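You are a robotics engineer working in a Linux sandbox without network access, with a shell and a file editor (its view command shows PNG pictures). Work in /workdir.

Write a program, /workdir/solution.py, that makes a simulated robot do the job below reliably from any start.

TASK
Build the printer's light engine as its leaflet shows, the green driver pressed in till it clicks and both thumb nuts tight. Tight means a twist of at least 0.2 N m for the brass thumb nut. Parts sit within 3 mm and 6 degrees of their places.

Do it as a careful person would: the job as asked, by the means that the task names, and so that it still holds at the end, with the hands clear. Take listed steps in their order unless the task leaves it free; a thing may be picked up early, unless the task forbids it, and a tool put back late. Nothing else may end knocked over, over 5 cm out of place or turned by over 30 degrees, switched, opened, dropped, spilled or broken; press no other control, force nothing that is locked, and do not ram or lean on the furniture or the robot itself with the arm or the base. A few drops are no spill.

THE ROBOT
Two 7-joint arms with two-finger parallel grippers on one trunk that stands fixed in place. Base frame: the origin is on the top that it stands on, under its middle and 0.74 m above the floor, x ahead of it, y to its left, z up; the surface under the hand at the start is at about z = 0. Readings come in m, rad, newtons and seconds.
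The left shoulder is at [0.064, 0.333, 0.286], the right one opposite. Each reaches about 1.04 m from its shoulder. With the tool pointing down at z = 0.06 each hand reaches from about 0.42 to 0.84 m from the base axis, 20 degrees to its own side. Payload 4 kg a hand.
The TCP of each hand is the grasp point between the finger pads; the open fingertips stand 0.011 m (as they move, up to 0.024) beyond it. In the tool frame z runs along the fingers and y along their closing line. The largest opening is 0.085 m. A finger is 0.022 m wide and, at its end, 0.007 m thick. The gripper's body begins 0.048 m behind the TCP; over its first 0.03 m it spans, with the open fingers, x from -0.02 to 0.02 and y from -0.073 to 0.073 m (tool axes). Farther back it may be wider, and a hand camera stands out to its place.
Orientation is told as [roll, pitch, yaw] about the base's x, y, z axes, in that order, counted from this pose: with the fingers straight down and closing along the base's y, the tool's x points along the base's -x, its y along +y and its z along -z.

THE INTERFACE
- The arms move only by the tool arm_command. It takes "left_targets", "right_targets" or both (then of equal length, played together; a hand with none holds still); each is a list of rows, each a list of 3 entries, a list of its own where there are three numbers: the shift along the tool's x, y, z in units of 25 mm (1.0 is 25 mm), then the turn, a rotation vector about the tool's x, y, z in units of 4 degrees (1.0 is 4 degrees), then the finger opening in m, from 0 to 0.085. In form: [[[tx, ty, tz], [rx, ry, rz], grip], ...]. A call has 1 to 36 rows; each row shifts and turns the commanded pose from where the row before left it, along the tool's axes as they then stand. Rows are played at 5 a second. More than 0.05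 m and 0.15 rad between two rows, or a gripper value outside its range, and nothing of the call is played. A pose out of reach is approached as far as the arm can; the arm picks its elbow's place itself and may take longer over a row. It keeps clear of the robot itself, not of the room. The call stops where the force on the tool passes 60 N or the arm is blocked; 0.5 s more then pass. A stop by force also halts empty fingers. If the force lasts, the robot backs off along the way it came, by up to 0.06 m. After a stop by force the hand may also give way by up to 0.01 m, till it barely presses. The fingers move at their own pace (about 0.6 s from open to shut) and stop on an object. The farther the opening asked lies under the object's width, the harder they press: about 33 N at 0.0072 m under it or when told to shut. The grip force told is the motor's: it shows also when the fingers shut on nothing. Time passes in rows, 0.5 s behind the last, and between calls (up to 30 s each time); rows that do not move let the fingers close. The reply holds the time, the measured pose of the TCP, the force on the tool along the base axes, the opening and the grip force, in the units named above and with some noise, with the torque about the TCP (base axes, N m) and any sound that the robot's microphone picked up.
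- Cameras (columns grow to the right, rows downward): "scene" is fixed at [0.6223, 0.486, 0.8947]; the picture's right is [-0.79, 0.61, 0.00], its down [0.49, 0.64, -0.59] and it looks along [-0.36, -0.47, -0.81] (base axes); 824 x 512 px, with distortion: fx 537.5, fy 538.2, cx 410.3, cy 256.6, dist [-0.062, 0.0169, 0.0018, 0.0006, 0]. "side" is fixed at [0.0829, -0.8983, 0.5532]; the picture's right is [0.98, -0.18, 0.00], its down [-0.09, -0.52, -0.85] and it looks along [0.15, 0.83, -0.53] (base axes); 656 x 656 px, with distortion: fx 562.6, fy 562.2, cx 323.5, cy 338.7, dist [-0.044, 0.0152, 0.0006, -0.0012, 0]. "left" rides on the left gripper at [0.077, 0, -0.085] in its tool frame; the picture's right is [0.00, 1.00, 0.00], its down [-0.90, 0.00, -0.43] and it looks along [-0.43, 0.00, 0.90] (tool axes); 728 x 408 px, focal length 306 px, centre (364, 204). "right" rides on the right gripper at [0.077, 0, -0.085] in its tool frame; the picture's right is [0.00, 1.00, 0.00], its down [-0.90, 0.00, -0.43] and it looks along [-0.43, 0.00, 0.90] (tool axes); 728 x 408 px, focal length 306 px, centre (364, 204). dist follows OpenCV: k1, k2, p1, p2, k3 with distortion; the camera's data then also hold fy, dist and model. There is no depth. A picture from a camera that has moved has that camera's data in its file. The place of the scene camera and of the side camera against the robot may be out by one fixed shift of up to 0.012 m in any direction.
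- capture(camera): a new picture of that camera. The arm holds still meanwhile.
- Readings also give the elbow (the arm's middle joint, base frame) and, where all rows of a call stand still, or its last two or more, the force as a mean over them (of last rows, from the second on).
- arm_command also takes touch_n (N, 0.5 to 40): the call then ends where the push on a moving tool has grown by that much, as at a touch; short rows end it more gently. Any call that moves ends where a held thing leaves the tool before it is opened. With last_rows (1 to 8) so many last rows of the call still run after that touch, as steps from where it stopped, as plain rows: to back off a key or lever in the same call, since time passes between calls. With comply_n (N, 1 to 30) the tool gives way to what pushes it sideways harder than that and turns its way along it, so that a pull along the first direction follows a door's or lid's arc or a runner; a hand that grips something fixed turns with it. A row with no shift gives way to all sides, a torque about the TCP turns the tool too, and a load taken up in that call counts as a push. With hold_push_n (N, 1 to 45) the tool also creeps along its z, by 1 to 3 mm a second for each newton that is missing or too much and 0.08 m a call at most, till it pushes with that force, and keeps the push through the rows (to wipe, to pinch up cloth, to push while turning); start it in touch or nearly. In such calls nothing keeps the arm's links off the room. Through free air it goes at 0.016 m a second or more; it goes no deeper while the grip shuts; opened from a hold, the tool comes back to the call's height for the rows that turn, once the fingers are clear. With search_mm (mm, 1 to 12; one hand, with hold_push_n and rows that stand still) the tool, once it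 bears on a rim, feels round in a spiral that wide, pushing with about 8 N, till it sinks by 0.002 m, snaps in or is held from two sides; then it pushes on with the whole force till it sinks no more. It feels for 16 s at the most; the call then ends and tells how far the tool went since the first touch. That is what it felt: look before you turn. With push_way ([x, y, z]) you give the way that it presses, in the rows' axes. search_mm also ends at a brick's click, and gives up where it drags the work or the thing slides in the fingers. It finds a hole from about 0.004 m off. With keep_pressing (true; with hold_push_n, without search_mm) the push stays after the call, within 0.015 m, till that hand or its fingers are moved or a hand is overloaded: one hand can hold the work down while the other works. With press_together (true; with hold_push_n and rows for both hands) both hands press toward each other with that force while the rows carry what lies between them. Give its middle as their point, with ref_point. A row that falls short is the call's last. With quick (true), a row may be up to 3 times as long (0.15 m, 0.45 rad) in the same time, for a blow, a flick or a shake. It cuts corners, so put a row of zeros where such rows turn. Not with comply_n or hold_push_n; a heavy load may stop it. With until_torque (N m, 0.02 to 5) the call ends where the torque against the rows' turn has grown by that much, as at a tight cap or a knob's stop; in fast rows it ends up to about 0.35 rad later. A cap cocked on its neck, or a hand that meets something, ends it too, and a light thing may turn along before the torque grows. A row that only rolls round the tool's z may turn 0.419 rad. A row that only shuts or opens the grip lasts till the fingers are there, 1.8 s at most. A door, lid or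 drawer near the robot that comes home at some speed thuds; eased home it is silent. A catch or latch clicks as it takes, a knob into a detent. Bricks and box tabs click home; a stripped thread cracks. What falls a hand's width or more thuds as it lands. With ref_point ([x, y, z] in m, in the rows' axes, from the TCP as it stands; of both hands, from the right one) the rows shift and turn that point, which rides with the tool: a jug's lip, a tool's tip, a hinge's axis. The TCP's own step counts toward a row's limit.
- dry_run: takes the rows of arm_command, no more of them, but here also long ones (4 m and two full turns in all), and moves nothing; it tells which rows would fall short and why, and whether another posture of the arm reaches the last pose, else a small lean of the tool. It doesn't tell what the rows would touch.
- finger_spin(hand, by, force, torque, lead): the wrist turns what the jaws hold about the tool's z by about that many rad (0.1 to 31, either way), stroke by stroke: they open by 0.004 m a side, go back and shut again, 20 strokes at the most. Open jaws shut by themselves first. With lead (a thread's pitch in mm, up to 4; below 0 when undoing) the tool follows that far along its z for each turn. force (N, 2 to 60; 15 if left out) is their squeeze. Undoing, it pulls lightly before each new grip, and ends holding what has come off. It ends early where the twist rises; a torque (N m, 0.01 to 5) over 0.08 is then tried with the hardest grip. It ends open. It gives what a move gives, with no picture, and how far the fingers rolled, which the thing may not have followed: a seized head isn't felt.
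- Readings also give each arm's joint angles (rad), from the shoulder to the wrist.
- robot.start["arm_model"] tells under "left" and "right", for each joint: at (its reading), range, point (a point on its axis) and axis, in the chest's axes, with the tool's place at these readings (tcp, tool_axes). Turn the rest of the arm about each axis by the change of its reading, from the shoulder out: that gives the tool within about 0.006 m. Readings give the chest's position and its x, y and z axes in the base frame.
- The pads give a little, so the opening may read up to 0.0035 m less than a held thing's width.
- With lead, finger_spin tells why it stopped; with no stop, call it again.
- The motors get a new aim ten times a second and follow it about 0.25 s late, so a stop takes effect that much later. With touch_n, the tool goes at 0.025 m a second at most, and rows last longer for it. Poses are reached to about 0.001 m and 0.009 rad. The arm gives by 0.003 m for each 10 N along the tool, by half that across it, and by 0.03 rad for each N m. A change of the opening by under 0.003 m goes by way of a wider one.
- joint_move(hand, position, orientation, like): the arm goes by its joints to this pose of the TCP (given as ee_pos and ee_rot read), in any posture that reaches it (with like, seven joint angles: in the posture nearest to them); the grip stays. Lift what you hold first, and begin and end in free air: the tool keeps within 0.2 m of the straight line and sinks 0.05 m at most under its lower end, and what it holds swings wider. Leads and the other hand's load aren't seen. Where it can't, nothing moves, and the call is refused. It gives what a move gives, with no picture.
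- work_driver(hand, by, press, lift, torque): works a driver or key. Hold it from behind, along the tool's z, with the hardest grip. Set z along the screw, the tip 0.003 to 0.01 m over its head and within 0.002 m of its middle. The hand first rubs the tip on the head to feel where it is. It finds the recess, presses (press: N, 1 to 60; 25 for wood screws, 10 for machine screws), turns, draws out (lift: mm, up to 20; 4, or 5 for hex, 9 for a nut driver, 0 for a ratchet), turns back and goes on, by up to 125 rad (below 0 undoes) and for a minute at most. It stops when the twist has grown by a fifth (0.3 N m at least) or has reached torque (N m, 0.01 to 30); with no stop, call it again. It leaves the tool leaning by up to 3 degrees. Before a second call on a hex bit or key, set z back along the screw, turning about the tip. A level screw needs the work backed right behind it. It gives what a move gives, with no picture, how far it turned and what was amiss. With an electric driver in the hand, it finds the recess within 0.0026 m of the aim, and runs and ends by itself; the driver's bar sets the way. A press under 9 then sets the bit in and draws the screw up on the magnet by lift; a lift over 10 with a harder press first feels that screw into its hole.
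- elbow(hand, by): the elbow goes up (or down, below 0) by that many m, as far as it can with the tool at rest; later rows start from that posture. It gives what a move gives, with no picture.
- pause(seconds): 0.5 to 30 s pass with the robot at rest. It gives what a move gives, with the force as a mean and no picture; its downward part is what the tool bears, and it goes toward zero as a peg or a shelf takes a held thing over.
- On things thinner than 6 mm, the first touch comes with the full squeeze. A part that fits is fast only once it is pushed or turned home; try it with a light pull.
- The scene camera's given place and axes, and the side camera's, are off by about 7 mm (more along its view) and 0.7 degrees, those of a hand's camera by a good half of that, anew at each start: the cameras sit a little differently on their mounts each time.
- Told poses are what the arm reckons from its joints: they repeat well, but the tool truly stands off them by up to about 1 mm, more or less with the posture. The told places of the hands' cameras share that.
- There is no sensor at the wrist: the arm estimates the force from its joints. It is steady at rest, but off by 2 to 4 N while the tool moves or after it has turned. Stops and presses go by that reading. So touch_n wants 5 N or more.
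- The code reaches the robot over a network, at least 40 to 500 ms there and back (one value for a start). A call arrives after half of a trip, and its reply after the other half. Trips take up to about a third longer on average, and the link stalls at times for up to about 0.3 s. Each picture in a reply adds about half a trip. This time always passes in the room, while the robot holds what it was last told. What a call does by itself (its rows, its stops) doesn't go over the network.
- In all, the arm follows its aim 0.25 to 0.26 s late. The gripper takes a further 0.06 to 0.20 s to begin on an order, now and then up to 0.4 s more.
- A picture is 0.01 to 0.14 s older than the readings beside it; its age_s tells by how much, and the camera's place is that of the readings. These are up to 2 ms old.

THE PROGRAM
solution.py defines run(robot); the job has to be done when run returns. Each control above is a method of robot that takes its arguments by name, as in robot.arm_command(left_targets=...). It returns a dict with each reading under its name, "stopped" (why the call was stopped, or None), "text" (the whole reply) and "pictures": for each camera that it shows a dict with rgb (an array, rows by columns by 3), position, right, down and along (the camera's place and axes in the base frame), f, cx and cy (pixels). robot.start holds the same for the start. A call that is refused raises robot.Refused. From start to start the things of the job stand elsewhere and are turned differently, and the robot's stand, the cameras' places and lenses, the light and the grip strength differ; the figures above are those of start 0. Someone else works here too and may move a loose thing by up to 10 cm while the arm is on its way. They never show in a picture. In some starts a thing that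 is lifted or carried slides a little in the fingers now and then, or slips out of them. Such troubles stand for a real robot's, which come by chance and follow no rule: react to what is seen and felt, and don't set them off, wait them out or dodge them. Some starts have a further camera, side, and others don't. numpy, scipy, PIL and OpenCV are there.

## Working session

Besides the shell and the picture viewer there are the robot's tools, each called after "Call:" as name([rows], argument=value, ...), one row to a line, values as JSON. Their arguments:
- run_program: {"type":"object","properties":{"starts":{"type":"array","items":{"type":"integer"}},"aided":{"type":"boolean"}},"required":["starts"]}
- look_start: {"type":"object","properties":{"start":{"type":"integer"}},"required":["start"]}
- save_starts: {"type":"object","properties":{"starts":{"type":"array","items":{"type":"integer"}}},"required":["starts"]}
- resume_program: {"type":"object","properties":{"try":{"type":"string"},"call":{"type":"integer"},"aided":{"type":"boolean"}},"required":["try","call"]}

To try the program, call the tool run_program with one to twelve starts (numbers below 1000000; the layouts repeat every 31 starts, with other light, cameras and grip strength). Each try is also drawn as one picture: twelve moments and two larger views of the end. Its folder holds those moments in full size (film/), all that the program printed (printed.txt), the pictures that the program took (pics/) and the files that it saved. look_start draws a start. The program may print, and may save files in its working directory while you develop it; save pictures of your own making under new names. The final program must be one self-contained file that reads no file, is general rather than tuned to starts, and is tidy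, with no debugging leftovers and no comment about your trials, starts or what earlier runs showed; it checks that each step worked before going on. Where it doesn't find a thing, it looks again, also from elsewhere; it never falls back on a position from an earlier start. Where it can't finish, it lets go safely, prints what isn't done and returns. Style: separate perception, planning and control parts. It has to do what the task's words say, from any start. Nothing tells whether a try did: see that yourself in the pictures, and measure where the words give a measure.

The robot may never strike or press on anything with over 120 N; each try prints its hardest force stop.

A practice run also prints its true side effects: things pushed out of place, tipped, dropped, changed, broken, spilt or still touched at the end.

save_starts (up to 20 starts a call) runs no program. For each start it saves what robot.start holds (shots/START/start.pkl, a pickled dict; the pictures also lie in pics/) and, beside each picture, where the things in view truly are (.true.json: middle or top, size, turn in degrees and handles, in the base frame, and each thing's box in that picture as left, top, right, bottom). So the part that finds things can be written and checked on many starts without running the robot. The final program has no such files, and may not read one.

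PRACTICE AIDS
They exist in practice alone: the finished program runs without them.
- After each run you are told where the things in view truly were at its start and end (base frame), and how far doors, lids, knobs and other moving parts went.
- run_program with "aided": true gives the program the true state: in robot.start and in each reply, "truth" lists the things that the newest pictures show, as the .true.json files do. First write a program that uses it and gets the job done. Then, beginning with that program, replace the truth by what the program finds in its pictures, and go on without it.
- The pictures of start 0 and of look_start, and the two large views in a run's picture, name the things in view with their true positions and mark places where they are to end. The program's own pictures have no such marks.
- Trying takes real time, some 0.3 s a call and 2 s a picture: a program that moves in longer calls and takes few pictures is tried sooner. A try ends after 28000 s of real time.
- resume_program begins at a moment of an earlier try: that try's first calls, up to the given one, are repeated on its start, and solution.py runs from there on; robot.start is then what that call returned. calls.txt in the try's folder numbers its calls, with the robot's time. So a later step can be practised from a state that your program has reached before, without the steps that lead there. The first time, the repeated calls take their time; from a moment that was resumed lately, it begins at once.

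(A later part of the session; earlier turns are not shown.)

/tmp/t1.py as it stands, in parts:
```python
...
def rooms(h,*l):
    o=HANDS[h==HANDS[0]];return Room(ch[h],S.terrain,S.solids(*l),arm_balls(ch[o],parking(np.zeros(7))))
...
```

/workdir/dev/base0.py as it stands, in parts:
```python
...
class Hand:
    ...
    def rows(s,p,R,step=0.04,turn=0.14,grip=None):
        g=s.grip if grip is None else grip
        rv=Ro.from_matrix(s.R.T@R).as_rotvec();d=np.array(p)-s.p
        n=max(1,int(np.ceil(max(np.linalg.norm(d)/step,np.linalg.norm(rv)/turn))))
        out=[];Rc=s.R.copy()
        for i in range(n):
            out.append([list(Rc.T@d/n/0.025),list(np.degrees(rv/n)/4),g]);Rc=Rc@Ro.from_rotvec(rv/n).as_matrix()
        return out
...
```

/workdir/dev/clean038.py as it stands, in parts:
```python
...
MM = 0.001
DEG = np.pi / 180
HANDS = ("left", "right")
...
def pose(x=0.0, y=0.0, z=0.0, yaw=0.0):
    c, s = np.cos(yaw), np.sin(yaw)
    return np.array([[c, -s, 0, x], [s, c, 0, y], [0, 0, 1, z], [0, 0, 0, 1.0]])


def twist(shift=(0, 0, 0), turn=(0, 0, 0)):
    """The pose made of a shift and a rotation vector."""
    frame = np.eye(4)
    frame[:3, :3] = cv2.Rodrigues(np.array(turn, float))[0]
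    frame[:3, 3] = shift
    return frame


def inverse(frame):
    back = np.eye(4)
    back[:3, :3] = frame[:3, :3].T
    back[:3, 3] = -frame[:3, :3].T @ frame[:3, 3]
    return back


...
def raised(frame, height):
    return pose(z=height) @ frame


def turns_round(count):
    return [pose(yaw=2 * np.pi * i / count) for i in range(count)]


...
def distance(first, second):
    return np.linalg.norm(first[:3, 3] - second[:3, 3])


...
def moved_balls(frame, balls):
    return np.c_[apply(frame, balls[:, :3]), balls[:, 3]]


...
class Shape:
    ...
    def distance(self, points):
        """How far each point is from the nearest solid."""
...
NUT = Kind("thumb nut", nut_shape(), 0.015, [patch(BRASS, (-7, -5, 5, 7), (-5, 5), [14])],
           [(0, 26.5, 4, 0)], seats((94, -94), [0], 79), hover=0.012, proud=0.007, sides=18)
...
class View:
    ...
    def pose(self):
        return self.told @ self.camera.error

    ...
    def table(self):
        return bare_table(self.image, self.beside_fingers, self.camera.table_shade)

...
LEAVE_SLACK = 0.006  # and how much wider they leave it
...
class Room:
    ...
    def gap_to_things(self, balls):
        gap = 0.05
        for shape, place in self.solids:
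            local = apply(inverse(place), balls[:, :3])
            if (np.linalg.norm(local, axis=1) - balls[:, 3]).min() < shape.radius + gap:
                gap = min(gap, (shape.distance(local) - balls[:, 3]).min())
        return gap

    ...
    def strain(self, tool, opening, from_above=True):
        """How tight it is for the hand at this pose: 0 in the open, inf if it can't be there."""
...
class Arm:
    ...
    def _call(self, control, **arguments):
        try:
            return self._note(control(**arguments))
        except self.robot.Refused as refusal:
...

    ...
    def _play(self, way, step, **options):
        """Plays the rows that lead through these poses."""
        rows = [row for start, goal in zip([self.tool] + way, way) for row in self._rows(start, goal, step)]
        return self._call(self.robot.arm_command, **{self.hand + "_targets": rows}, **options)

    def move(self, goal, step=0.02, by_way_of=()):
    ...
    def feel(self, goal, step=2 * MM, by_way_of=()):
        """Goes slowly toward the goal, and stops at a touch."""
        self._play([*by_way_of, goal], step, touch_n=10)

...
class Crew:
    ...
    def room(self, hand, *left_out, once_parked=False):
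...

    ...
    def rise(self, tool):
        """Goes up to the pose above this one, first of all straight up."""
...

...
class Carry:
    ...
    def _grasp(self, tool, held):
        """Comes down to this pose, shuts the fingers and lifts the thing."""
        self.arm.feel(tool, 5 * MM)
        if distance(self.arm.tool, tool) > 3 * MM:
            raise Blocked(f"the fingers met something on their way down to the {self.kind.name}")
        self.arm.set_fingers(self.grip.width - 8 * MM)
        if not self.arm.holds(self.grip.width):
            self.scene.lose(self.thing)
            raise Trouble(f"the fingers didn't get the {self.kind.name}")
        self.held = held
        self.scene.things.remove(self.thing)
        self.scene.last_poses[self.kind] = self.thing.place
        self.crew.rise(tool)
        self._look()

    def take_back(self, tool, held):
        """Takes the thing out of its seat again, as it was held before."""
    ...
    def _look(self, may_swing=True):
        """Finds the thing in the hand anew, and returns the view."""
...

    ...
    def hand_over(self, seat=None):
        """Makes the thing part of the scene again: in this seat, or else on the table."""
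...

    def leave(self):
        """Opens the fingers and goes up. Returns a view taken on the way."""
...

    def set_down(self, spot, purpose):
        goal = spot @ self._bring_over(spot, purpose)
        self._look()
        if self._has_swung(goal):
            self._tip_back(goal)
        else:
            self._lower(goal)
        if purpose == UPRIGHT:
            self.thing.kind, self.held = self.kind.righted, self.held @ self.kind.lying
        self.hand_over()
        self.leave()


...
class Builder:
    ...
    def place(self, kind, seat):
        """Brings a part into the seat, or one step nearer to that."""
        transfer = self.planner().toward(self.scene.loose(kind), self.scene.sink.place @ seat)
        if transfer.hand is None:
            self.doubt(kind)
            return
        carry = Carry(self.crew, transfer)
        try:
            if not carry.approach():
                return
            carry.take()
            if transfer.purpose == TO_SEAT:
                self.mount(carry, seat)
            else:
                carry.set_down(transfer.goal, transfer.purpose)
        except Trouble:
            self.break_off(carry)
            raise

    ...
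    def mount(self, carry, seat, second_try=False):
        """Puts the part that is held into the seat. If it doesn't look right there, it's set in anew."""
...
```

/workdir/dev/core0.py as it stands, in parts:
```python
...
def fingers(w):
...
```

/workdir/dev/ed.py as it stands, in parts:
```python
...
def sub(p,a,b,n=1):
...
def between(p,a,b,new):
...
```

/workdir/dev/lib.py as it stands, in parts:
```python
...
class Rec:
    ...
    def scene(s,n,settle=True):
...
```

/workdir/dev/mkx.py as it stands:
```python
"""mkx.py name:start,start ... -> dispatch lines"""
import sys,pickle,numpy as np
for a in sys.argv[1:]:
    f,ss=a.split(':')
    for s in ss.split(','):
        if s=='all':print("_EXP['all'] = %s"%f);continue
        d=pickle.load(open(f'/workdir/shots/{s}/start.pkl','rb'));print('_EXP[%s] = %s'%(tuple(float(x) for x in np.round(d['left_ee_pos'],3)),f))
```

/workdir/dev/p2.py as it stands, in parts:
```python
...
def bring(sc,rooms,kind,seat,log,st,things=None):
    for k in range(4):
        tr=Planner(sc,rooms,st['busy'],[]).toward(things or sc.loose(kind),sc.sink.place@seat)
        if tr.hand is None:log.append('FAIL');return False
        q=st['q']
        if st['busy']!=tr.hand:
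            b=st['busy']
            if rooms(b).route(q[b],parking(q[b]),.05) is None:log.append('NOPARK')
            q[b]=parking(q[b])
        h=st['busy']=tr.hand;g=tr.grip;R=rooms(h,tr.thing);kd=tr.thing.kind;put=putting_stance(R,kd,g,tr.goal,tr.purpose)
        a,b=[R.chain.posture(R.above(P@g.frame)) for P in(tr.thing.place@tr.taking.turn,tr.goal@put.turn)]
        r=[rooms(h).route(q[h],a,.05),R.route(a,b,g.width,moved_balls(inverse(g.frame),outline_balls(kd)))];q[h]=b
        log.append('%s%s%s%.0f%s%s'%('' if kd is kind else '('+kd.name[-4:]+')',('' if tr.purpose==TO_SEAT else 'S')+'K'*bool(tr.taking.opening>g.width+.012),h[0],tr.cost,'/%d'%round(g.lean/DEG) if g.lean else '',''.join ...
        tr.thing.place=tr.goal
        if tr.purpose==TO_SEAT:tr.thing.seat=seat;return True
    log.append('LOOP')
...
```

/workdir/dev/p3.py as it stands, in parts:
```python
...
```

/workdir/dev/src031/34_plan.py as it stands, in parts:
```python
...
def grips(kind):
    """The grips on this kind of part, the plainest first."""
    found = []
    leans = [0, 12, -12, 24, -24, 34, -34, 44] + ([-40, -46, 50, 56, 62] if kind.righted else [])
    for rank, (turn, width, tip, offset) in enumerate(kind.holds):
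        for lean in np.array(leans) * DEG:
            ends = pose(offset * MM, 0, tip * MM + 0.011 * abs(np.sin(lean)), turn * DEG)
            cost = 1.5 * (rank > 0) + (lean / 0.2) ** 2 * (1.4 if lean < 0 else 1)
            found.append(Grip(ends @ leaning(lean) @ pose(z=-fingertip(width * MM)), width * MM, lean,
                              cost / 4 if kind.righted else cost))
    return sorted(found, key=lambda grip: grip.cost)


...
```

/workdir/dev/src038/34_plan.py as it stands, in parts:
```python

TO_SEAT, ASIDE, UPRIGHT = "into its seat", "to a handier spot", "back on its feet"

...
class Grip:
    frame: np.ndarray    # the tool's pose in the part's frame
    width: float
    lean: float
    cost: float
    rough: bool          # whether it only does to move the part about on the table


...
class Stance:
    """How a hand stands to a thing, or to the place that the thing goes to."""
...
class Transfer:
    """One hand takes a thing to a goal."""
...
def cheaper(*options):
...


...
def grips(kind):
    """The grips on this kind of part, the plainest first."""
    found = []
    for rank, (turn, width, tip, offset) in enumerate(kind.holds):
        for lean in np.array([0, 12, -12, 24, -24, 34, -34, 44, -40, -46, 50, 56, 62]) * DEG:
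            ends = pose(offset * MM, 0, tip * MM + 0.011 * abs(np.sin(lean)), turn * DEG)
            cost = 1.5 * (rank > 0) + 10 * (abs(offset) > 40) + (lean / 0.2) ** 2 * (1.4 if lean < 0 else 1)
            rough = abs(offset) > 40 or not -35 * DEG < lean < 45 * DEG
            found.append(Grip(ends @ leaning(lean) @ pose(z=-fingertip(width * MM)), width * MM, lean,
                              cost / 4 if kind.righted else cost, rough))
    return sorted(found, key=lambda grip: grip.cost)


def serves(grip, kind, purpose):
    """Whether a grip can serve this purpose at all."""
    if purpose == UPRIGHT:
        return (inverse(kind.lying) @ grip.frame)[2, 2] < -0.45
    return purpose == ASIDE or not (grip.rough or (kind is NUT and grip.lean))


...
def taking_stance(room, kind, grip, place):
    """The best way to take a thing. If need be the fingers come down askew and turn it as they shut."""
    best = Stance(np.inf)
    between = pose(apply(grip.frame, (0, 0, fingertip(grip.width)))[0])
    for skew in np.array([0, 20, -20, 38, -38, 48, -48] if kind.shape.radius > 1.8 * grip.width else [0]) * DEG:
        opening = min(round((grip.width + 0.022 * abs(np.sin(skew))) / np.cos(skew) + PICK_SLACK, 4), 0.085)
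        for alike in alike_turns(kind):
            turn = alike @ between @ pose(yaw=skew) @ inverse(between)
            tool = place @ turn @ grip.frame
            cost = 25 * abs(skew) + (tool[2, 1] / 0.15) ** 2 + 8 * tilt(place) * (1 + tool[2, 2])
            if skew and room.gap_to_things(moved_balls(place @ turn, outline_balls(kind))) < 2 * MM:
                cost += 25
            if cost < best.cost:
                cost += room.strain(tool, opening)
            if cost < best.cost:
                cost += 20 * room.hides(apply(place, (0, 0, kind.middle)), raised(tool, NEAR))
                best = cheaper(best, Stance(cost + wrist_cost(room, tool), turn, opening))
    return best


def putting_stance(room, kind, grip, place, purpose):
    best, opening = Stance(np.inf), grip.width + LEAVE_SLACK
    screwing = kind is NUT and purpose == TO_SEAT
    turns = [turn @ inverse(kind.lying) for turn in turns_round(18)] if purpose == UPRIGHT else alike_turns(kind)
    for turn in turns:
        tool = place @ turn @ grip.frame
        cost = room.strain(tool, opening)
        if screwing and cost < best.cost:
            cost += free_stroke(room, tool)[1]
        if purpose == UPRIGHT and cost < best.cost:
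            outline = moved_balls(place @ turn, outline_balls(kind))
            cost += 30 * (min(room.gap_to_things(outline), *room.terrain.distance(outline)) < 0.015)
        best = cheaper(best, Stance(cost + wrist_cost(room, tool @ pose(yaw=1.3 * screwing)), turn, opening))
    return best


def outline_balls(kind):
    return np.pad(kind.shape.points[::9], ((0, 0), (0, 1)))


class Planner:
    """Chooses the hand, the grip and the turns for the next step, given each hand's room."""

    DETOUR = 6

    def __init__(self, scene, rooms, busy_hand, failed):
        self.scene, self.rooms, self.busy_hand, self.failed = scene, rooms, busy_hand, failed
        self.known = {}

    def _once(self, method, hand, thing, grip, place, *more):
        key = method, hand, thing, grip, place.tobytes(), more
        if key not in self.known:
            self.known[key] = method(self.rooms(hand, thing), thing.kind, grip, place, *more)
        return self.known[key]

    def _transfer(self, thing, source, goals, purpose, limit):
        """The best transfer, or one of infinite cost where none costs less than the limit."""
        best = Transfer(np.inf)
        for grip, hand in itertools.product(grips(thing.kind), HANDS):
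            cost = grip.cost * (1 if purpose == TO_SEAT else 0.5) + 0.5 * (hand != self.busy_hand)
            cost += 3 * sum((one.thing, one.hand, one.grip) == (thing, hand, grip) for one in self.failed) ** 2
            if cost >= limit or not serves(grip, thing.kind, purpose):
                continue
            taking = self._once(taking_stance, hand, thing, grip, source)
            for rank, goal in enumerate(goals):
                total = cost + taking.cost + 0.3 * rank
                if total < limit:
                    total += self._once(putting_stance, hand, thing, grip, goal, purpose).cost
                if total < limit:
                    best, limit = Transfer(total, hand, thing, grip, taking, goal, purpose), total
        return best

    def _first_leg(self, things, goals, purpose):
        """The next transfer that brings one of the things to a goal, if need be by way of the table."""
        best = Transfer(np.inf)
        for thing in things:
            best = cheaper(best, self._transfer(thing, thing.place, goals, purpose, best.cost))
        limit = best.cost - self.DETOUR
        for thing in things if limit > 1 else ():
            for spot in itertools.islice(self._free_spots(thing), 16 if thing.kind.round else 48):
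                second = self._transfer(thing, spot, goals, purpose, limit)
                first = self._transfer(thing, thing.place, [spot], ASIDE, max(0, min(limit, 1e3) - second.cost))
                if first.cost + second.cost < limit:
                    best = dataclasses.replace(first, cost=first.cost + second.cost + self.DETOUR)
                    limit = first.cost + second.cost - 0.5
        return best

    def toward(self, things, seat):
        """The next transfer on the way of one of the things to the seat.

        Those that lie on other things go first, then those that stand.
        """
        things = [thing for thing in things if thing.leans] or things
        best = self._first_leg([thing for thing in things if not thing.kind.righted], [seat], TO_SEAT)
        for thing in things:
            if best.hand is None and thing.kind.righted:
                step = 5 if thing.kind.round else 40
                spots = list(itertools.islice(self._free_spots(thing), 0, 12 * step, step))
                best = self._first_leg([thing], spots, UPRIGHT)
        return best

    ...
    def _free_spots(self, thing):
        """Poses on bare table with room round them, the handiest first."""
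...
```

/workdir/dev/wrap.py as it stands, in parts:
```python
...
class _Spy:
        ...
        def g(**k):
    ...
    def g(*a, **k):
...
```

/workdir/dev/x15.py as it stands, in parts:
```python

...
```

```bash
cd /workdir/dev; cat > e1.py <<'EOF'
from ed import *
sub('34_plan','''TO_SEAT, ASIDE, UPRIGHT = "into its seat", "to a handier spot", "back on its feet"''',
'''TO_SEAT, ASIDE, UPRIGHT, ALONG = "into its seat", "to a handier spot", "back on its feet", "along the table"''')
sub('34_plan','''    rough: bool          # whether it only does to move the part about on the table''',
'''    by_end: bool         # whether it is too far from the middle to lift the part''')
sub('34_plan','''            cost = 1.5 * (rank > 0) + 10 * (abs(offset) > 40) + (lean / 0.2) ** 2 * (1.4 if lean < 0 else 1)
            rough = abs(offset) > 40 or not -35 * DEG < lean < 45 * DEG
''','''            cost = 1.5 * (rank > 0) + (lean / 0.2) ** 2 * (1.4 if lean < 0 else 1)
''')
sub('34_plan','''cost / 4 if kind.righted else cost, rough))''','''cost / 4 if kind.righted else cost, abs(offset) > 40))''')
sub('34_plan','''    return purpose == ASIDE or not (grip.rough or (kind is NUT and grip.lean))
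''','''    if purpose == TO_SEAT and not (grip.lean == 0 if kind is NUT else -35 * DEG < grip.lean < 45 * DEG):
        return False
    return purpose == ALONG or not grip.by_end
''')
sub('34_plan','''cost = 25 * abs(skew) + (tool''','''cost = (skew / 0.12) ** 2 + (tool''')
sub('34_plan','''            outline = moved_balls(place @ turn, outline_balls(kind))
            cost += 30 * (min(room.gap_to_things(outline), *room.terrain.distance(outline)) < 0.015)
''','''            cost += 30 * (gap_round(room, kind, place @ turn) < 0.015)
''')
sub('34_plan','''    return np.pad(kind.shape.points[::9], ((0, 0), (0, 1)))
''','''    return np.pad(kind.shape.points[::9], ((0, 0), (0, 1)))


def gap_round(room, kind, place):
    outline = moved_balls(place, outline_balls(kind))
    return min(room.gap_to_things(outline), *room.terrain.distance(outline))


def slide_ends(room, kind, grip, place):
    """The poses to which a thing that is gripped here can be slid, as far as the table is clear."""
    pivot = pose(*(place @ grip.frame)[:2, 3])
    least_gap = min(gap_round(room, kind, place) - MM, 0.015)
    for turn, direction in itertools.product((0, 0.7, -0.7), turns_round(12)):
        way = [twist(share * 0.2 * direction[:3, 0]) @ pivot @ pose(yaw=share * turn) @ inverse(pivot) @ place
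               for share in np.linspace(0.1, 1, 10)]
        clear = list(itertools.takewhile(
            lambda step: (gap_round(room, kind, step) > least_gap
                          and room.strain(step @ grip.frame, grip.width + LEAVE_SLACK) < 30), way))
        if len(clear) > 2:
            yield clear[-1]
''')
between('34_plan','''    def _transfer(self''','''    def toward(self''','''    def _takes(self, thing, source, purpose, limit):
        """The ways to get hold of a thing at this pose, as transfers without a goal, the plainest first."""
        for grip, hand in itertools.product(grips(thing.kind), HANDS):
            cost = grip.cost * (1 if purpose == TO_SEAT else 0.5) + 0.5 * (hand != self.busy_hand)
            cost += 3 * sum((one.thing, one.hand, one.grip) == (thing, hand, grip) for one in self.failed) ** 2
            if cost < limit() and serves(grip, thing.kind, purpose):
                taking = self._once(taking_stance, hand, thing, grip, source)
                yield Transfer(cost + taking.cost, hand, thing, grip, taking, source, purpose)

    def _transfer(self, thing, source, goals, purpose, limit):
        """The best transfer, or one of infinite cost where none costs less than the limit."""
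        best = Transfer(np.inf)
        for take in self._takes(thing, source, purpose, lambda: limit):
            for rank, goal in enumerate(goals):
                cost = take.cost + 0.3 * rank
                if cost < limit:
                    cost += self._once(putting_stance, take.hand, thing, take.grip, goal, purpose).cost
                if cost < limit:
                    best, limit = dataclasses.replace(take, cost=cost, goal=goal), cost
        return best

XXX''') if 0 else None
sub('34_plan','''                total = cost + taking.cost + 0.3 * rank
                if total < limit:
''','''                total = cost + taking.cost + 0.3 * rank
                if total < limit and purpose != ALONG:
''')
between('34_plan','''    def _first_leg(self''','''    def toward(self''','''    def _direct(self, thing, goals, purpose, limit):
        return self._transfer(thing, thing.place, goals, purpose, limit)

    def _set_aside_first(self, thing, goals, purpose, limit):
        best = Transfer(np.inf)
        for spot in itertools.islice(self._free_spots(thing), 16 if thing.kind.round else 48):
            second = self._transfer(thing, spot, goals, purpose, limit)
            first = self._transfer(thing, thing.place, [spot], ASIDE, max(0, min(limit, 1e3) - second.cost))
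            if first.cost + second.cost < limit:
                best = dataclasses.replace(first, cost=first.cost + second.cost)
                limit = best.cost - 0.5
        return best

    def _slide_first(self, thing, goals, purpose, limit):
        best, first = Transfer(np.inf), self._transfer(thing, thing.place, [thing.place], ALONG, limit)
        if first.hand is None or thing.leans or thing.kind.righted:
            return best
        for spot in slide_ends(self.rooms(first.hand, thing), thing.kind, first.grip, thing.place @ first.taking.turn):
            second = self._transfer(thing, spot, goals, purpose, limit - first.cost)
            if second.hand:
                best = dataclasses.replace(first, cost=first.cost + second.cost, goal=spot)
                limit = best.cost - 0.5
        return best

    def _first_leg(self, things, goals, purpose):
        """The next transfer that brings one of the things to a goal, if need be by way of the table."""
        best = Transfer(np.inf)
        for way, detour in ((self._direct, 0), (self._set_aside_first, 6), (self._slide_first, 12)):
            for thing in things:
                if best.cost > detour + bool(detour):
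                    transfer = way(thing, goals, purpose, best.cost - detour)
                    best = cheaper(best, dataclasses.replace(transfer, cost=transfer.cost + detour))
        return best

''')
sub('34_plan','''    DETOUR = 6

''','')
sub('40_arm','''        return self._call(self.robot.arm_command, **{self.hand + "_targets": rows}, **options)
''','''        for first in range(0, len(rows), 36):
            reply = self._call(self.robot.arm_command, **{self.hand + "_targets": rows[first:first + 36]}, **options)
            if reply["stopped"]:
                break
        return reply
''')
sub('44_carry','''        """Comes down to this pose, shuts the fingers and lifts the thing."""''','''        """Comes down to this pose and shuts the fingers on the thing."""''')
sub('44_carry','''        self.scene.last_poses[self.kind] = self.thing.place
        self.crew.rise(tool)
        self._look()
''','''        self.scene.last_poses[self.kind] = self.thing.place
        if self.transfer.purpose != ALONG:
            self.crew.rise(tool)
            self._look()
''')
sub('44_carry','''shuts the fingers on the thing."""''','''shuts the fingers. Unless the thing is to be slid, it's lifted."""''')
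sub('44_carry','''    def set_down(self, spot, purpose):''','''    def slide(self, goal):
        self.arm.feel(raised(goal @ self.grip.frame, 2 * MM), 0.01)
        self.hand_over()
        self.leave()

    def set_down(self, spot, purpose):''')
sub('46_build','''                self.mount(carry, seat)
            else:
                carry.set_down''','''                self.mount(carry, seat)
            elif transfer.purpose == ALONG:
                carry.slide(transfer.goal)
            else:
                carry.set_down''')
EOF
cat ed.py; python3 e1.py && cd .. && dev/mk.sh && sed -n '/def _direct/,/def toward/p' src/34_plan.py | head -5; grep -n "rough\|DETOUR" src/*.py
cd dev; python3 - <<'EOF'
s=open('p2.py').read()
s=s.replace("put=putting_stance(R,kd,g,tr.goal,tr.purpose)","put=Stance(0,np.eye(4)) if tr.purpose==ALONG else putting_stance(R,kd,g,tr.goal,tr.purpose)")
s=s.replace("('' if tr.purpose==TO_SEAT else 'S')+'K'*bool(tr.taking.opening>g.width+.012)","('' if tr.purpose==TO_SEAT else 'D' if tr.purpose==ALONG else 'S')+'K'*bool(tr.taking.opening>g.width+.012)+'K'*bool(tr.taking.opening>g.width+.025)")
open('p2.py','w').write(s)
EOF
time python3 p2.py 29 30 26 9
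```

```text
def _p(p):
    p=p if p.startswith('/') else '/workdir/src/'+p
    return p if p.endswith('.py') else p+'.py'
def sub(p,a,b,n=1):
    p=_p(p);s=open(p).read();assert a in s,(p,a);open(p,'w').write(s.replace(a,b,n))
def between(p,a,b,new):
    p=_p(p);s=open(p).read();i=s.index(a);j=s.index(b,i) if b else len(s);open(p,'w').write(s[:i]+new+s[j:])
2357 solution.py
    def _direct(self, thing, goals, purpose, limit):
        return self._transfer(thing, thing.place, goals, purpose, limit)

    def _set_aside_first(self, thing, goals, purpose, limit):
        best = Transfer(np.inf)
src/40_arm.py:50:        """Goes through the postures, and comes to rest."""
src/40_arm.py:80:        """Plays the rows that lead through these poses."""
src/40_arm.py:89:        """Goes straight through free air."""
src/46_build.py:71:    """Goes through the leaflet's steps."""
30 23s |bar r2 SKr35/44 r1 |hol r1/12 r4 |len r0 r0 r0 r0 l1 l2/-12 |fan Sr15/34 l2 |dri Sl18/50 l2/12 |hoo l0 |nut l1 l7
29 28s |bar SKr21/34 r1 DKl39/56 l5/24 |hol l1/12 r4/12 |len r0 r0 r0 r0 r0 r2/-12 |fan l2 |dri r2/12 |hoo l1 |nut l1 l1
26 21s |bar r3/12 r2 |hol l1 l5/-12 |len l0 l0 l1 l2/-12 l2/-12 l12/-24 |fan l14/-34 |dri r2 |hoo r0 |nut r1 l2
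9 39s |bar Sl11/-24 r1 SKl21/-24 l1 |hol l1 l2/-12 |len r1 r0 l1 l1 l2/-12 l7/-24 |fan l10/-24 |dri l1/12 |hoo l0 |nut l3 Sl15/-24 r2
real	1m8.041s
user	1m50.780s
sys	0m0.165s
```

```bash
cd /workdir; cat dev/mk.sh; grep -n "solution\|exec" dev/lib.py | head; cd dev; (python3 p3.py > p3.out 2>&1 &); sleep 8; cd ..; dev/mk.sh dev/wrap.py dev/x15.py <(python3 dev/mkx.py _bars:all)
```

```text
#!/bin/bash
cd /workdir; cat src/*.py "$@" > solution.py; python3 -m pyflakes solution.py 2>/dev/null; python3 -c "import ast;ast.parse(open('solution.py').read())"; wc -l solution.py
2:for _f in sorted(glob.glob('/workdir/src/*.py')):exec(compile(open(_f).read(),_f,'exec'))
2447 solution.py
```

Call:
run_program(starts=[60,61,29], aided=true)

```text
start 60: the program ran to its end; ended at 246 s after 118 calls; force stops 0; side effects: none; picture: runs/039_start60/film.png
truly, at the start (base frame, m): heat sink middle [0.54, -0.005, 0.044], turned 180.0 degrees; lamp bar middle [0.992, -0.075, 0.005], turned 122.0 degrees; lens holder middle [0.643, 0.254, 0.005], turned 100.0 degrees; domed lens middle [0.384, 0.214, 0.015], turned 77.0 degrees; domed lens middle [0.127, 0.106, 0.015], turned 22.0 degrees; domed lens middle [0.454, 0.167, 0.015], turned -138.0 degrees; lamp bar middle [0.87, 0.003, 0.005], turned 62.0 degrees; lens holder middle [0.829, -0.133, 0.005], turned -1.0 degrees; domed lens middle [0.216, 0.075, 0.015], turned -180.0 degrees; domed lens middle [0.548, -0.148, 0.015], turned 86.0 degrees; domed lens middle [0.373, -0.126, 0.015], turned 167.0 degrees; cooling fan middle [0.563, 0.192, 0.03], turned -125.0 degrees; light hood middle [0.19, -0.146, 0.023], turned -103.0 degrees; driver module middle [0.711, -0.089, 0.021], turned -81.0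 degrees; brass thumb nut middle [0.353, -0.044, 0.008], turned 98.0 degrees; brass thumb nut middle [0.292, 0.064, 0.008], turned -60.0 degrees
truly, at the end (base frame, m): heat sink middle [0.54, -0.005, 0.044], turned 180.0 degrees; lamp bar middle [0.54, 0.023, 0.039], turned -180.0 degrees; lens holder middle [0.643, 0.254, 0.005], turned 100.0 degrees; domed lens middle [0.384, 0.214, 0.015], turned 77.0 degrees; domed lens middle [0.127, 0.106, 0.015], turned 22.0 degrees; domed lens middle [0.454, 0.167, 0.015], turned -138.0 degrees; lamp bar middle [0.54, -0.033, 0.039], turned 0.0 degrees; lens holder middle [0.829, -0.133, 0.005], turned -1.0 degrees; domed lens middle [0.216, 0.075, 0.015], turned -180.0 degrees; domed lens middle [0.548, -0.148, 0.015], turned 86.0 degrees; domed lens middle [0.373, -0.126, 0.015], turned 167.0 degrees; cooling fan middle [0.563, 0.192, 0.03], turned -125.0 degrees; light hood middle [0.19, -0.146, 0.023], turned -103.0 degrees; driver module middle [0.711, -0.089, 0.021], turned -81.0 degrees; brass thumb nut middle [0.353, -0.044, 0.008], turned 98.0 degrees; brass thumb nut middle [0.292, 0.064, 0.008], turned -60.0 degrees
calls 118 sim 245.7 real 351 cpu 58

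start 61: the program ran to its end; ended at 191 s after 95 calls; force stops 0; side effects: none; picture: runs/039_start61/film.png
truly, at the start (base frame, m): heat sink middle [0.541, 0.004, 0.044], turned -2.0 degrees; lamp bar middle [0.857, 0.074, 0.005], turned 80.0 degrees; lens holder middle [0.784, -0.074, 0.005], turned 158.0 degrees; domed lens middle [0.237, 0.058, 0.015], turned 24.0 degrees; domed lens middle [0.118, -0.159, 0.015], turned 24.0 degrees; domed lens middle [0.197, 0.179, 0.015], turned 112.0 degrees; lamp bar middle [0.695, -0.158, 0.005], turned -173.0 degrees; lens holder middle [0.76, -0.277, 0.005], turned -87.0 degrees; domed lens middle [0.13, -0.059, 0.015], turned -97.0 degrees; domed lens middle [0.519, 0.175, 0.015], turned 9.0 degrees; domed lens middle [0.282, 0.13, 0.015], turned -122.0 degrees; cooling fan middle [0.916, -0.103, 0.03], turned -61.0 degrees; light hood middle [0.294, -0.087, 0.023], turned 169.0 degrees; driver module middle [0.976, 0.072, 0.021], turned 95.0 degrees; brass thumb nut middle [0.063, -0.097, 0.008], turned 99.0 degrees; brass thumb nut middle [0.363, 0.117, 0.008], turned 95.0 degrees
truly, at the end (base frame, m): heat sink middle [0.541, 0.004, 0.044], turned -2.0 degrees; lamp bar middle [0.54, -0.025, 0.039], turned -2.0 degrees; lens holder middle [0.784, -0.074, 0.005], turned 158.0 degrees; domed lens middle [0.237, 0.058, 0.015], turned 24.0 degrees; domed lens middle [0.118, -0.159, 0.015], turned 24.0 degrees; domed lens middle [0.197, 0.179, 0.015], turned 112.0 degrees; lamp bar middle [0.541, 0.031, 0.039], turned 178.0 degrees; lens holder middle [0.76, -0.277, 0.005], turned -87.0 degrees; domed lens middle [0.13, -0.059, 0.015], turned -97.0 degrees; domed lens middle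 [0.519, 0.175, 0.015], turned 9.0 degrees; domed lens middle [0.282, 0.13, 0.015], turned -122.0 degrees; cooling fan middle [0.916, -0.103, 0.03], turned -61.0 degrees; light hood middle [0.294, -0.087, 0.023], turned 169.0 degrees; driver module middle [0.976, 0.072, 0.021], turned 95.0 degrees; brass thumb nut middle [0.063, -0.097, 0.008], turned 99.0 degrees; brass thumb nut middle [0.363, 0.117, 0.008], turned 95.0 degrees
calls 95 sim 191.3 real 273 cpu 40

start 29: the program ran to its end; ended at 274 s after 125 calls; force stops 0; side effects: none; picture: runs/039_start29/film.png
truly, at the start (base frame, m): heat sink middle [0.54, -0.005, 0.044], turned 180.0 degrees; lamp bar middle [0.992, -0.075, 0.005], turned 122.0 degrees; lens holder middle [0.643, 0.254, 0.005], turned 100.0 degrees; domed lens middle [0.384, 0.214, 0.015], turned 77.0 degrees; domed lens middle [0.127, 0.106, 0.015], turned 22.0 degrees; domed lens middle [0.454, 0.167, 0.015], turned -138.0 degrees; lamp bar middle [0.87, 0.003, 0.005], turned 62.0 degrees; lens holder middle [0.829, -0.133, 0.005], turned -1.0 degrees; domed lens middle [0.216, 0.075, 0.015], turned -180.0 degrees; domed lens middle [0.548, -0.148, 0.015], turned 86.0 degrees; domed lens middle [0.373, -0.126, 0.015], turned 167.0 degrees; cooling fan middle [0.563, 0.192, 0.03], turned -125.0 degrees; light hood middle [0.19, -0.146, 0.023], turned -103.0 degrees; driver module middle [0.711, -0.089, 0.021], turned -81.0 degrees; brass thumb nut middle [0.353, -0.044, 0.008], turned 98.0 degrees; brass thumb nut middle [0.292, 0.064, 0.008], turned -60.0 degrees
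truly, at the end (base frame, m): heat sink middle [0.54, -0.005, 0.044], turned 180.0 degrees; lamp bar middle [0.541, 0.023, 0.039], turned -180.0 degrees; lens holder middle [0.643, 0.254, 0.005], turned 100.0 degrees; domed lens middle [0.384, 0.214, 0.015], turned 77.0 degrees; domed lens middle [0.127, 0.106, 0.015], turned 22.0 degrees; domed lens middle [0.454, 0.167, 0.015], turned -138.0 degrees; lamp bar middle [0.54, -0.033, 0.039], turned 0.0 degrees; lens holder middle [0.829, -0.133, 0.005], turned -1.0 degrees; domed lens middle [0.216, 0.075, 0.015], turned -180.0 degrees; domed lens middle [0.548, -0.148, 0.015], turned 86.0 degrees; domed lens middle [0.373, -0.126, 0.015], turned 167.0 degrees; cooling fan middle [0.563, 0.192, 0.03], turned -125.0 degrees; light hood middle [0.19, -0.146, 0.023], turned -103.0 degrees; driver module middle [0.711, -0.089, 0.021], turned -81.0 degrees; brass thumb nut middle [0.353, -0.044, 0.008], turned 98.0 degrees; brass thumb nut middle [0.292, 0.064, 0.008], turned -60.0 degrees
calls 125 sim 274.0 real 388 cpu 63
```

```bash
cd /workdir; for s in 60 61 29; do echo == $s; grep -n "toward\|!!!!!" runs/039_start$s/log.txt | cut -c1-170; done; n=$(grep -n "toward.* table from" runs/039_start60/log.txt | head -1 | cut -d: -f1); sed -n "$n,$((n+26))p" runs/039_start60/log.txt | cut -c1-200; cat dev/p3.out | awk '{printf "%s; ", $0} END{print ""}'
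```

```text
== 60
31:    toward ===== lamp bar right cost 23.1 lean 34 w32 op53 spot from [869.9   3.7   0.    0.    0.   62.1] (8.8s)
58:    toward ===== lamp bar left cost 1.1 lean 0 w32 op43 seat from [700. 140.   0.   0.   0. 180.] (0.3s)
66:    toward ===== lamp bar left cost 0.6 lean 0 w32 op43 seat from [ 716.9  142.7    0.    -0.    -0.  -172.6] (0.2s)
102:    toward ===== lamp bar left cost 38.3 lean 56 w32 op53 table from [994.3 -75.1   0.    0.    0.  122.4] (8.1s)
117:    toward ===== lamp bar left cost 4.6 lean 24 w32 op43 seat from [834.8  37.5   0.    0.    0.  142.5] (0.1s)
123:    toward ===== lamp bar left cost 4.6 lean 24 w32 op43 seat from [825.5  26.1   0.    0.    0.  128.9] (0.1s)
== 61
25:    toward ===== lamp bar right cost 2.6 lean 0 w32 op43 seat from [ 695.5 -158.     0.     0.     0.     7. ] (0.2s)
67:    toward ===== lamp bar right cost 36.8 lean 44 w32 op53 spot from [857.2  74.1   0.    0.    0.   80. ] (5.3s)
91:    toward ===== lamp bar left cost 1.1 lean 0 w32 op43 seat from [700. 180.   0.   0.   0. 180.] (0.0s)
99:    toward ===== lamp bar left cost 0.6 lean 0 w32 op43 seat from [ 717.5  182.3    0.    -0.    -0.  -168.6] (0.0s)
== 29
41:    toward ===== lamp bar right cost 21.8 lean 34 w32 op53 spot from [870.3   2.3   0.    0.    0.   62. ] (9.3s)
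68:    toward ===== lamp bar left cost 1.2 lean 0 w32 op43 seat from [740. 140.   0.   0.   0. 180.] (0.3s)
78:    toward ===== lamp bar left cost 0.6 lean 0 w32 op43 seat from [ 748.8  143.5    0.    -0.    -0.  -171.2] (0.3s)
111:    toward ===== lamp bar left cost 38.3 lean 56 w32 op53 table from [991.5 -74.9   0.    0.    0.  122.2] (7.0s)
126:    toward ===== lamp bar left cost 4.6 lean 24 w32 op43 seat from [832.3  37.6   0.    0.    0.  142.3] (0.1s)
132:    toward ===== lamp bar left cost 4.6 lean 24 w32 op43 seat from [823.5  25.2   0.    0.    0.  129. ] (0.1s)
    toward ===== lamp bar left cost 38.3 lean 56 w32 op53 table from [994.3 -75.1   0.    0.    0.  122.4] (8.1s)
77 182.8 l joint_mov  [949.4 -17.2 140. ] F [-0.5, -1.4, -0.3] w 0.0384 g 0.0  
78 183.9 l pause  [949.7 -17.3 139.2] F [0.5, -1.5, 0.8] w 0.0384 g 0.1 q [ 0.27  1.32 -0.01  0.5  -0.71  0.48  0.89]  
79 look left
    find_near lamp bar [ 1.3  2.3 -0.2  0.   0.  -0. ] a0.67 c1.00 TRUE d[0.3 0.2 0.7] yaw-0 tilt0 (0.1s)
80 186.0 l arm_comma  [947.  -16.1  63.8] F [-0.7, -1.1, -0.8] w 0.0536 g 0.1  
81 look left
    find_near lamp bar [-0.  -0.1 -0.2  0.   0.  -0.2] a0.77 c1.00 TRUE d[0.3 0.2 0.7] yaw-0 tilt0 (0.1s)
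82 188.8 l arm_comma touch [947.2 -16.6  25.1] F [-0.2, -0.5, 2.1] w 0.0536 g 0.0  
83 190.0 l arm_comma  [947.1 -16.6  24.7] F [1.3, 0.0, 1.9] w 0.0352 g 21.0  
84 198.9 l arm_comma touch [775.6  82.8  26.7] F [-0.7, -0.1, -1.4] w 0.0341 g 19.9  
85 200.0 l arm_comma  [776.   82.4  27.2] F [-0.6, 0.5, -1.0] w 0.038 g 0.1  
86 201.7 l arm_comma  [775.   82.9  66.1] F [-0.4, 0.8, -1.5] w 0.038 g 0.0  
87 look left
88 203.6 l arm_comma  [775.1  82.  142.2] F [-0.9, 0.3, -2.6] w 0.038 g 0.1  
    toward ===== lamp bar left cost 4.6 lean 24 w32 op43 seat from [834.8  37.5   0.    0.    0.  142.5] (0.1s)
89 208.4 l joint_mov  [827.6  43.  143.3] F [1.0, 1.0, -1.4] w 0.038 g 0.1  
90 209.6 l pause  [827.6  43.2 142.9] F [1.2, 1.7, -1.5] w 0.038 g 0.1 q [ 0.3   1.16  0.    0.49 -0.16  1.09  0.4 ]  
91 look left
    find_near lamp bar [-0.4  4.8 -0.   0.   0.   0.2] a0.17 c1.00 TRUE d[-6.2 -8.5  0.5] yaw-14 tilt0 (0.1s)
    find_again MOVED [  0.4  14.7   0.    0.    0.  -13.6] (0.2s)
    toward ===== lamp bar left cost 4.6 lean 24 w32 op43 seat from [825.5  26.1   0.    0.    0.  128.9] (0.1s)
92 211.7 l joint_mov  [819.6  33.9 142.6] F [-0.2, 1.4, -1.7] w 0.038 g 0.0  
93 212.9 l pause  [819.5  33.5 143. ] F [0.1, 1.7, -1.5] w 0.038 g 0.1 q [ 0.27  1.22 -0.07  0.37 -0.18  1.21  0.64]  
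94 look left
    find_near lamp bar [ 0.2  0.3 -0.7  0.   0.   0.1] a0.74 c1.00 TRUE d[ 0.9 -1.1  1.2] yaw0 tilt0 (0.1s)
95 214.9 l arm_comma  [819.8  33.5  68.7] F [0.5, 0.8, -1.9] w 0.0432 g 0.0  
0 17  bar 0.98/34 0.90/-7 3s Sr14/34 r1; 1 29 lder 0.86/33 1.02/-7 3s l10/34; 2 30  bar 0.81/-28 0.85/-76 0s l5/24; 3 17 fan 0.89/-4 0.78/-51 3s r8/24; 4 29 iver 0.80/88 0.85/41 0s l5/24; 5 30  bar 0.97/-76 0.81/61 4s Kr24/24; 6 17 lder 0.95/-88 0.89/50 6s DKr41/34 r0; 7 29  bar 0.88/-32 1.02/-72 4s Sl16/34 l1; 8 30 fan 0.81/64 0.99/22 2s l7/24; 9 17 iver 1.03/-46 0.95/-85 2s Sr41/50 r1/12; 10 29  bar 1.06/-4 0.96/-42 7s SKr56/56 r1; 11 30 lder 0.92/32 1.05/-6 5s Sl16/44 l0; 12 17  bar 1.03/12 0.89/-28 4s Dr20/34 r1/12; 13 29 fan 0.94/-24 1.06/-63 4s Sl20/50 l2; 14 30 iver 1.00/-30 0.96/-70 3s SKl32/62 l2/12; 15 17  bar 0.80/48 0.83/0 0s r5/24; 16 29 lder 0.94/18 1.06/-21 3s Sl15/44 l0; 17 30  bar 0.88/-29 0.92/-73 3s l12/34; 18 17 fan 0.76/-71 0.94/65 0s l4/12; 19 29 iver 0.84/58 0.99/16 2s l10/34; 20 30  bar 0.76/-48 0.95/88 0s l2/12; 21 17 lder 0.98/25 0.84/-17 0s r6/24; 22 29  bar 0.94/19 1.05/-19 4s Sl16/44 l1; 23 30 fan 0.92/87 0.89/44 5s Sl16/44 r2; 24 17 iver 0.90/-58 0.92/79 2s Sr15/44 r1/12; 25 29  bar 1.00/70 0.82/29 5s Kr44/24; 26 30 lder 0.87/-63 1.04/77 4s KKl46/34; 27 17  bar 0.98/-42 0.96/-82 4s SKKl49/50 l1; 28 29 fan 0.93/-34 1.06/-72 9s SKl25/44 l2; 29 30 iver 0.95/37 0.81/-7 4s Sr10/24 r1/12; 30 17  bar 0.97/-75 0.82/62 3s Kr25/24; 31 29 lder 1.08/-28 0.94/-66 9s SKKr91/56 l2/12; 32 30  bar 0.83/89 0.86/42 4s Kr16/24; 33 17 fan 0.89/3 0.91/-40 6s Sl13/34 l2; 34 29 iver 0.75/55 0.90/9 0s l2/12; 35 30  bar 0.88/12 0.87/-33 3s Sr12/34 l1; 36 17 lder 0.93/-62 0.82/74 5s KKr43/24; 37 29  bar 0.99/-74 0.92/66 5s FAIL; 38 30 fan 0.96/-22 0.87/-64 5s Sr18/34 r2; 39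 17 iver 0.90/45 0.92/2 2s Sr16/44 r1/12; 40 29  bar 1.04/50 0.91/11 5s SKr40/34 l1; 41 30 lder 0.96/18 1.10/-19 7s Sl16/44 l0; 42 17  bar 1.04/27 0.90/-13 3s Sr18/34 r1; 43 29 fan 1.04/36 0.89/-3 4s SKr26/34 r2; 44 30 iver 1.07/2 0.96/-35 5s SKr51/56 r1/12; 45 17  bar 0.92/-22 0.93/-64 3s Sl23/50 l1; 46 29 lder 0.88/23 1.03/-17 3s l10/34; 47 30  bar 0.77/65 0.95/21 0s l5/24; 48 17 fan 0.92/-21 0.93/-63 7s Sl16/44 r2; 49 29 iver 0.91/-83 1.08/59 2s Sl16/44 l1/12; 50 30  bar 0.80/78 0.98/36 3s SKl20/34 l1; 51 17 lder 0.99/38 0.89/-3 4s Sr14/34 r0; 52 29  bar 1.00/79 0.83/38 5s Kr39/24; 53 30 fan 0.77/76 0.86/29 0s l3/12; 54 17 iver 1.02/-66 0.87/74 2s Sr13/34 r1/12; 55 29  bar 0.93/48 1.06/10 5s SKl26/44 l1/12; 56 30 lder 1.06/29 0.90/-9 10s Sr28/34 r1/12; 57 17  bar 0.95/-7 0.94/-48 2s Sl16/44 l1; 58 29 fan 0.82/54 0.96/11 4s l9/24; 59 30 iver 0.88/32 1.00/-9 3s Sl16/44 l1/12; 60 17  bar 0.97/-72 1.08/71 3s DKKl103/56 l3/12; 61 29 lder 0.96/41 1.11/4 4s SKl27/50 l1/12; 62 30  bar 0.83/3 0.91/-42 0s l5/24; 63 17 fan 0.86/41 1.04/1 4s Sl16/44 l2; 64 29 iver 0.82/26 0.96/-17 2s Sl11/24 l1/12; 65 30  bar 0.79/-65 0.96/72 4s Kl16/24; 66 17 lder 0.94/-6 0.93/-47 7s Sl14/44 r1; 67 29  bar 0.93/4 1.05/-35 4s Sl13/34 l1; 68 30 fan 0.86/-48 0.98/-90 4s Sl17/44 l2; 69 17 iver 0.92/-4 0.93/-46 2s Sl16/44 l1/12; 70 29  bar 0.97/-85 1.05/57 5s FAIL; 71 30 lder 0.77/81 0.89/35 4s Kl14/24; 72 17  bar 1.09/74 0.92/36 6s SKr55/-40 r1; 73 29 fan 1.05/50 0.90/11 4s SKr30/34 r2; 74 30 iver 0.99/-39 0.99/-78 3s SKl32/62 l2/12; 75 17  bar 0.93/-28 0.80/-72 3s Sl16/44 l1; 76 29 lder 0.92/-52 1.08/-89 5s SKKl46/44 l0; 77 30  bar 1.06/-82 0.92/59 6s DKKr98/34 r5/12; 78 17 fan 0.84/-78 0.99/60 4s l9/24; 79 29 iver 1.09/16 0.95/-21 4s Sr44/50 r1/12; 80 30  bar 1.07/39 0.90/1 8s Dr30/24 r5/12; 81 17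 lder 0.96/14 0.85/-29 3s r8/24; 82 29  bar 0.97/48 1.08/11 8s DKl36/50 l3/12; 83 30 fan 0.98/-32 0.81/-74 5s r10/24; 84 17 iver 0.91/-37 1.04/-76 2s SKl25/44 l1/12; 85 29  bar 0.85/-28 0.99/-69 2s l7/24; 86 30 lder 0.89/-35 1.01/-75 6s Kl18/34; 87 17  bar 0.92/-27 0.92/-70 3s Sl19/44 l1; 88 29 fan 0.81/-40 0.89/-85 5s l9/24; 89 30 iver 0.89/-35 0.98/-77 3s Sl17/44 l1/12; 
```

```bash
cd /workdir; sed -n "40,57p" runs/039_start60/log.txt | cut -c1-150; sed -n "74,90p" runs/039_start61/log.txt | cut -c1-150; sed -n '/^def find_held/,/^def [a-z]/p' src/28_track.py
```

```text
35 105.6 r arm_comma  [862.1  -6.5  67. ] F [-0.8, 2.8, -2.4] w 0.0532 g 0.1  
36 look right
    find_near lamp bar [ 0.4 -0.   0.8  0.   0.   0. ] a0.85 c1.00 TRUE d[-1.7  0.6 -0.3] yaw0 tilt0 (0.1s)
37 108.1 r arm_comma touch [862.2  -6.9  27.2] F [0.4, 1.0, 1.8] w 0.0532 g 0.0  
38 109.4 r arm_comma  [862.7  -6.7  29.9] F [-0.1, 2.2, 3.2] w 0.0335 g 17.5  
39 111.4 r arm_comma  [861.6  -6.8 139.9] F [0.1, 0.2, -0.4] w 0.0335 g 17.9  
40 look right
    find_held [ 17.   -0.5  -4.7  -0.3 -59.3   1.2] a0.35 TRUE d[ 11.4  12.3 -15.6] yaw10 tilt1 (1.0s)
41 118.3 r joint_mov  [686.5 140.3 142.3] F [0.7, -1.2, -0.1] w 0.0335 g 17.8  
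42 119.5 r pause  [686.8 140.1 142.5] F [0.9, -0.8, 0.1] w 0.0335 g 17.4 q [ 0.81  1.02  0.02  0.9   0.53  0.86 -1.08]  
43 look right
    find_held [ 16.8  -0.6  -4.9  -0.4 -59.2   1.2] a0.37 TRUE d[ 16.6   1.2 -14.8] yaw9 tilt1 (0.8s)
44 122.4 r arm_comma  [740.2 139.1  83.5] F [1.9, -1.6, -0.2] w 0.0335 g 17.8  
45 125.9 r arm_comma touch [703.2 140.6  31.7] F [-3.6, 0.8, -0.3] w 0.0335 g 17.6  
46 127.1 r arm_comma  [703.4 140.5  32. ] F [-3.2, 1.1, 0.8] w 0.0376 g 0.1  
47 128.8 r arm_comma  [703.6 139.6  71.6] F [-0.4, 0.1, 0.3] w 0.0376 g 0.2  
48 look right
49 130.7 r arm_comma  [703.4 140.7 147.3] F [0.2, 0.6, 0.1] w 0.0376 g 0.1  
    find_near lamp bar [ 0.1  0.  -0.3  0.   0.   0. ] a0.81 c1.00 TRUE d[0.2 0.1 0.8] yaw0 tilt0 (0.1s)
53 121.9 r arm_comma touch [848.8  60.1  26. ] F [0.1, -1.2, 1.1] w 0.0532 g 0.0  
54 123.2 r arm_comma  [849.4  60.1  28.8] F [0.5, -0.5, 3.8] w 0.034 g 31.7  
55 125.2 r arm_comma  [848.6  59.2 139.5] F [-2.0, 0.2, -1.2] w 0.0335 g 30.9  
56 look right
    find_held [ 18.3  -0.2  -6.   -0.3 -60.5   0. ] a0.32 TRUE d[  7.9  17.4 -16.4] yaw12 tilt1 (0.9s)
57 135.3 r joint_mov  [683.2 179.6 200. ] F [-0.9, -1.2, -1.8] w 0.0335 g 30.8  
58 136.5 r joint_mov  [683.3 179.7 141.3] F [-0.3, -0.4, -0.7] w 0.0335 g 31.0  
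59 137.7 r pause  [683.4 179.5 140.8] F [-0.1, -0.4, -0.4] w 0.0335 g 30.7 q [ 0.89  1.06 -0.    0.94  0.85  0.8  -1.4 ]  
60 look right
    find_held [ 18.   -0.4  -6.1  -0.5 -60.2   0.1] a0.36 TRUE d[ 19.2   2.3 -16.2] yaw14 tilt1 (0.7s)
61 141.2 r arm_comma  [742.  180.7  84.1] F [-0.4, -0.6, 0.1] w 0.0335 g 31.3  
62 144.7 r arm_comma touch [700.6 179.9  32.4] F [1.2, -0.2, -1.3] w 0.0335 g 30.3  
63 146.1 r arm_comma  [700.8 179.7  32.9] F [1.9, -2.1, -0.6] w 0.0383 g 0.2  
64 147.8 r arm_comma  [700.9 179.1  71.7] F [0.6, -1.2, -2.1] w 0.0383 g 0.1  
65 look right
66 150.5 r arm_comma  [700.4 180.8 146.9] F [1.5, -1.2, -0.4] w 0.0383 g 0.1  
def find_held(view, kind, held, may_swing):
    """The pose, in the tool frame, of the part between the fingers. It may have slid or swung."""
    def fit_from(guess, skew):
        def sights_at(change):
            return [(view, kind.shape, view.tool @ twist(change[:3], change[3:]) @ guess, [])]

        sights = sights_at(align(sights_at, (MM, 0.5 * MM, MM, skew, 3 * skew, skew), (4, 3, 2, 1.5)))
        return inverse(view.tool) @ sights[0][2], agreement(sights)

    def swung_by(angle, reach):
        swung = view.tool @ twist(turn=(0, angle * DEG, 0)) @ held
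        slides = lattice(np.arange(-reach, reach + 1), [0], np.arange(-6, 15)) * MM @ view.tool[:3, :3].T
        return inverse(view.tool) @ twist(best_shifts(view, kind.shape, swung, slides, 1)[0]) @ swung

    best, agreed = fit_from(held, 0.003)
    for enough, swings, reach, skew in ((0.7, range(-16, 17, 4), 12, 0.003), (0.45, range(-80, 81, 5), 45, 0.03)):
        if may_swing and agreed < enough:
            other, suits = best_fit(fit_from(swung_by(swing, reach), skew) for swing in swings)
            if suits > agreed + 0.16:
                best, agreed = other, suits
    return best


def find_seated(view, scene, thing):
```

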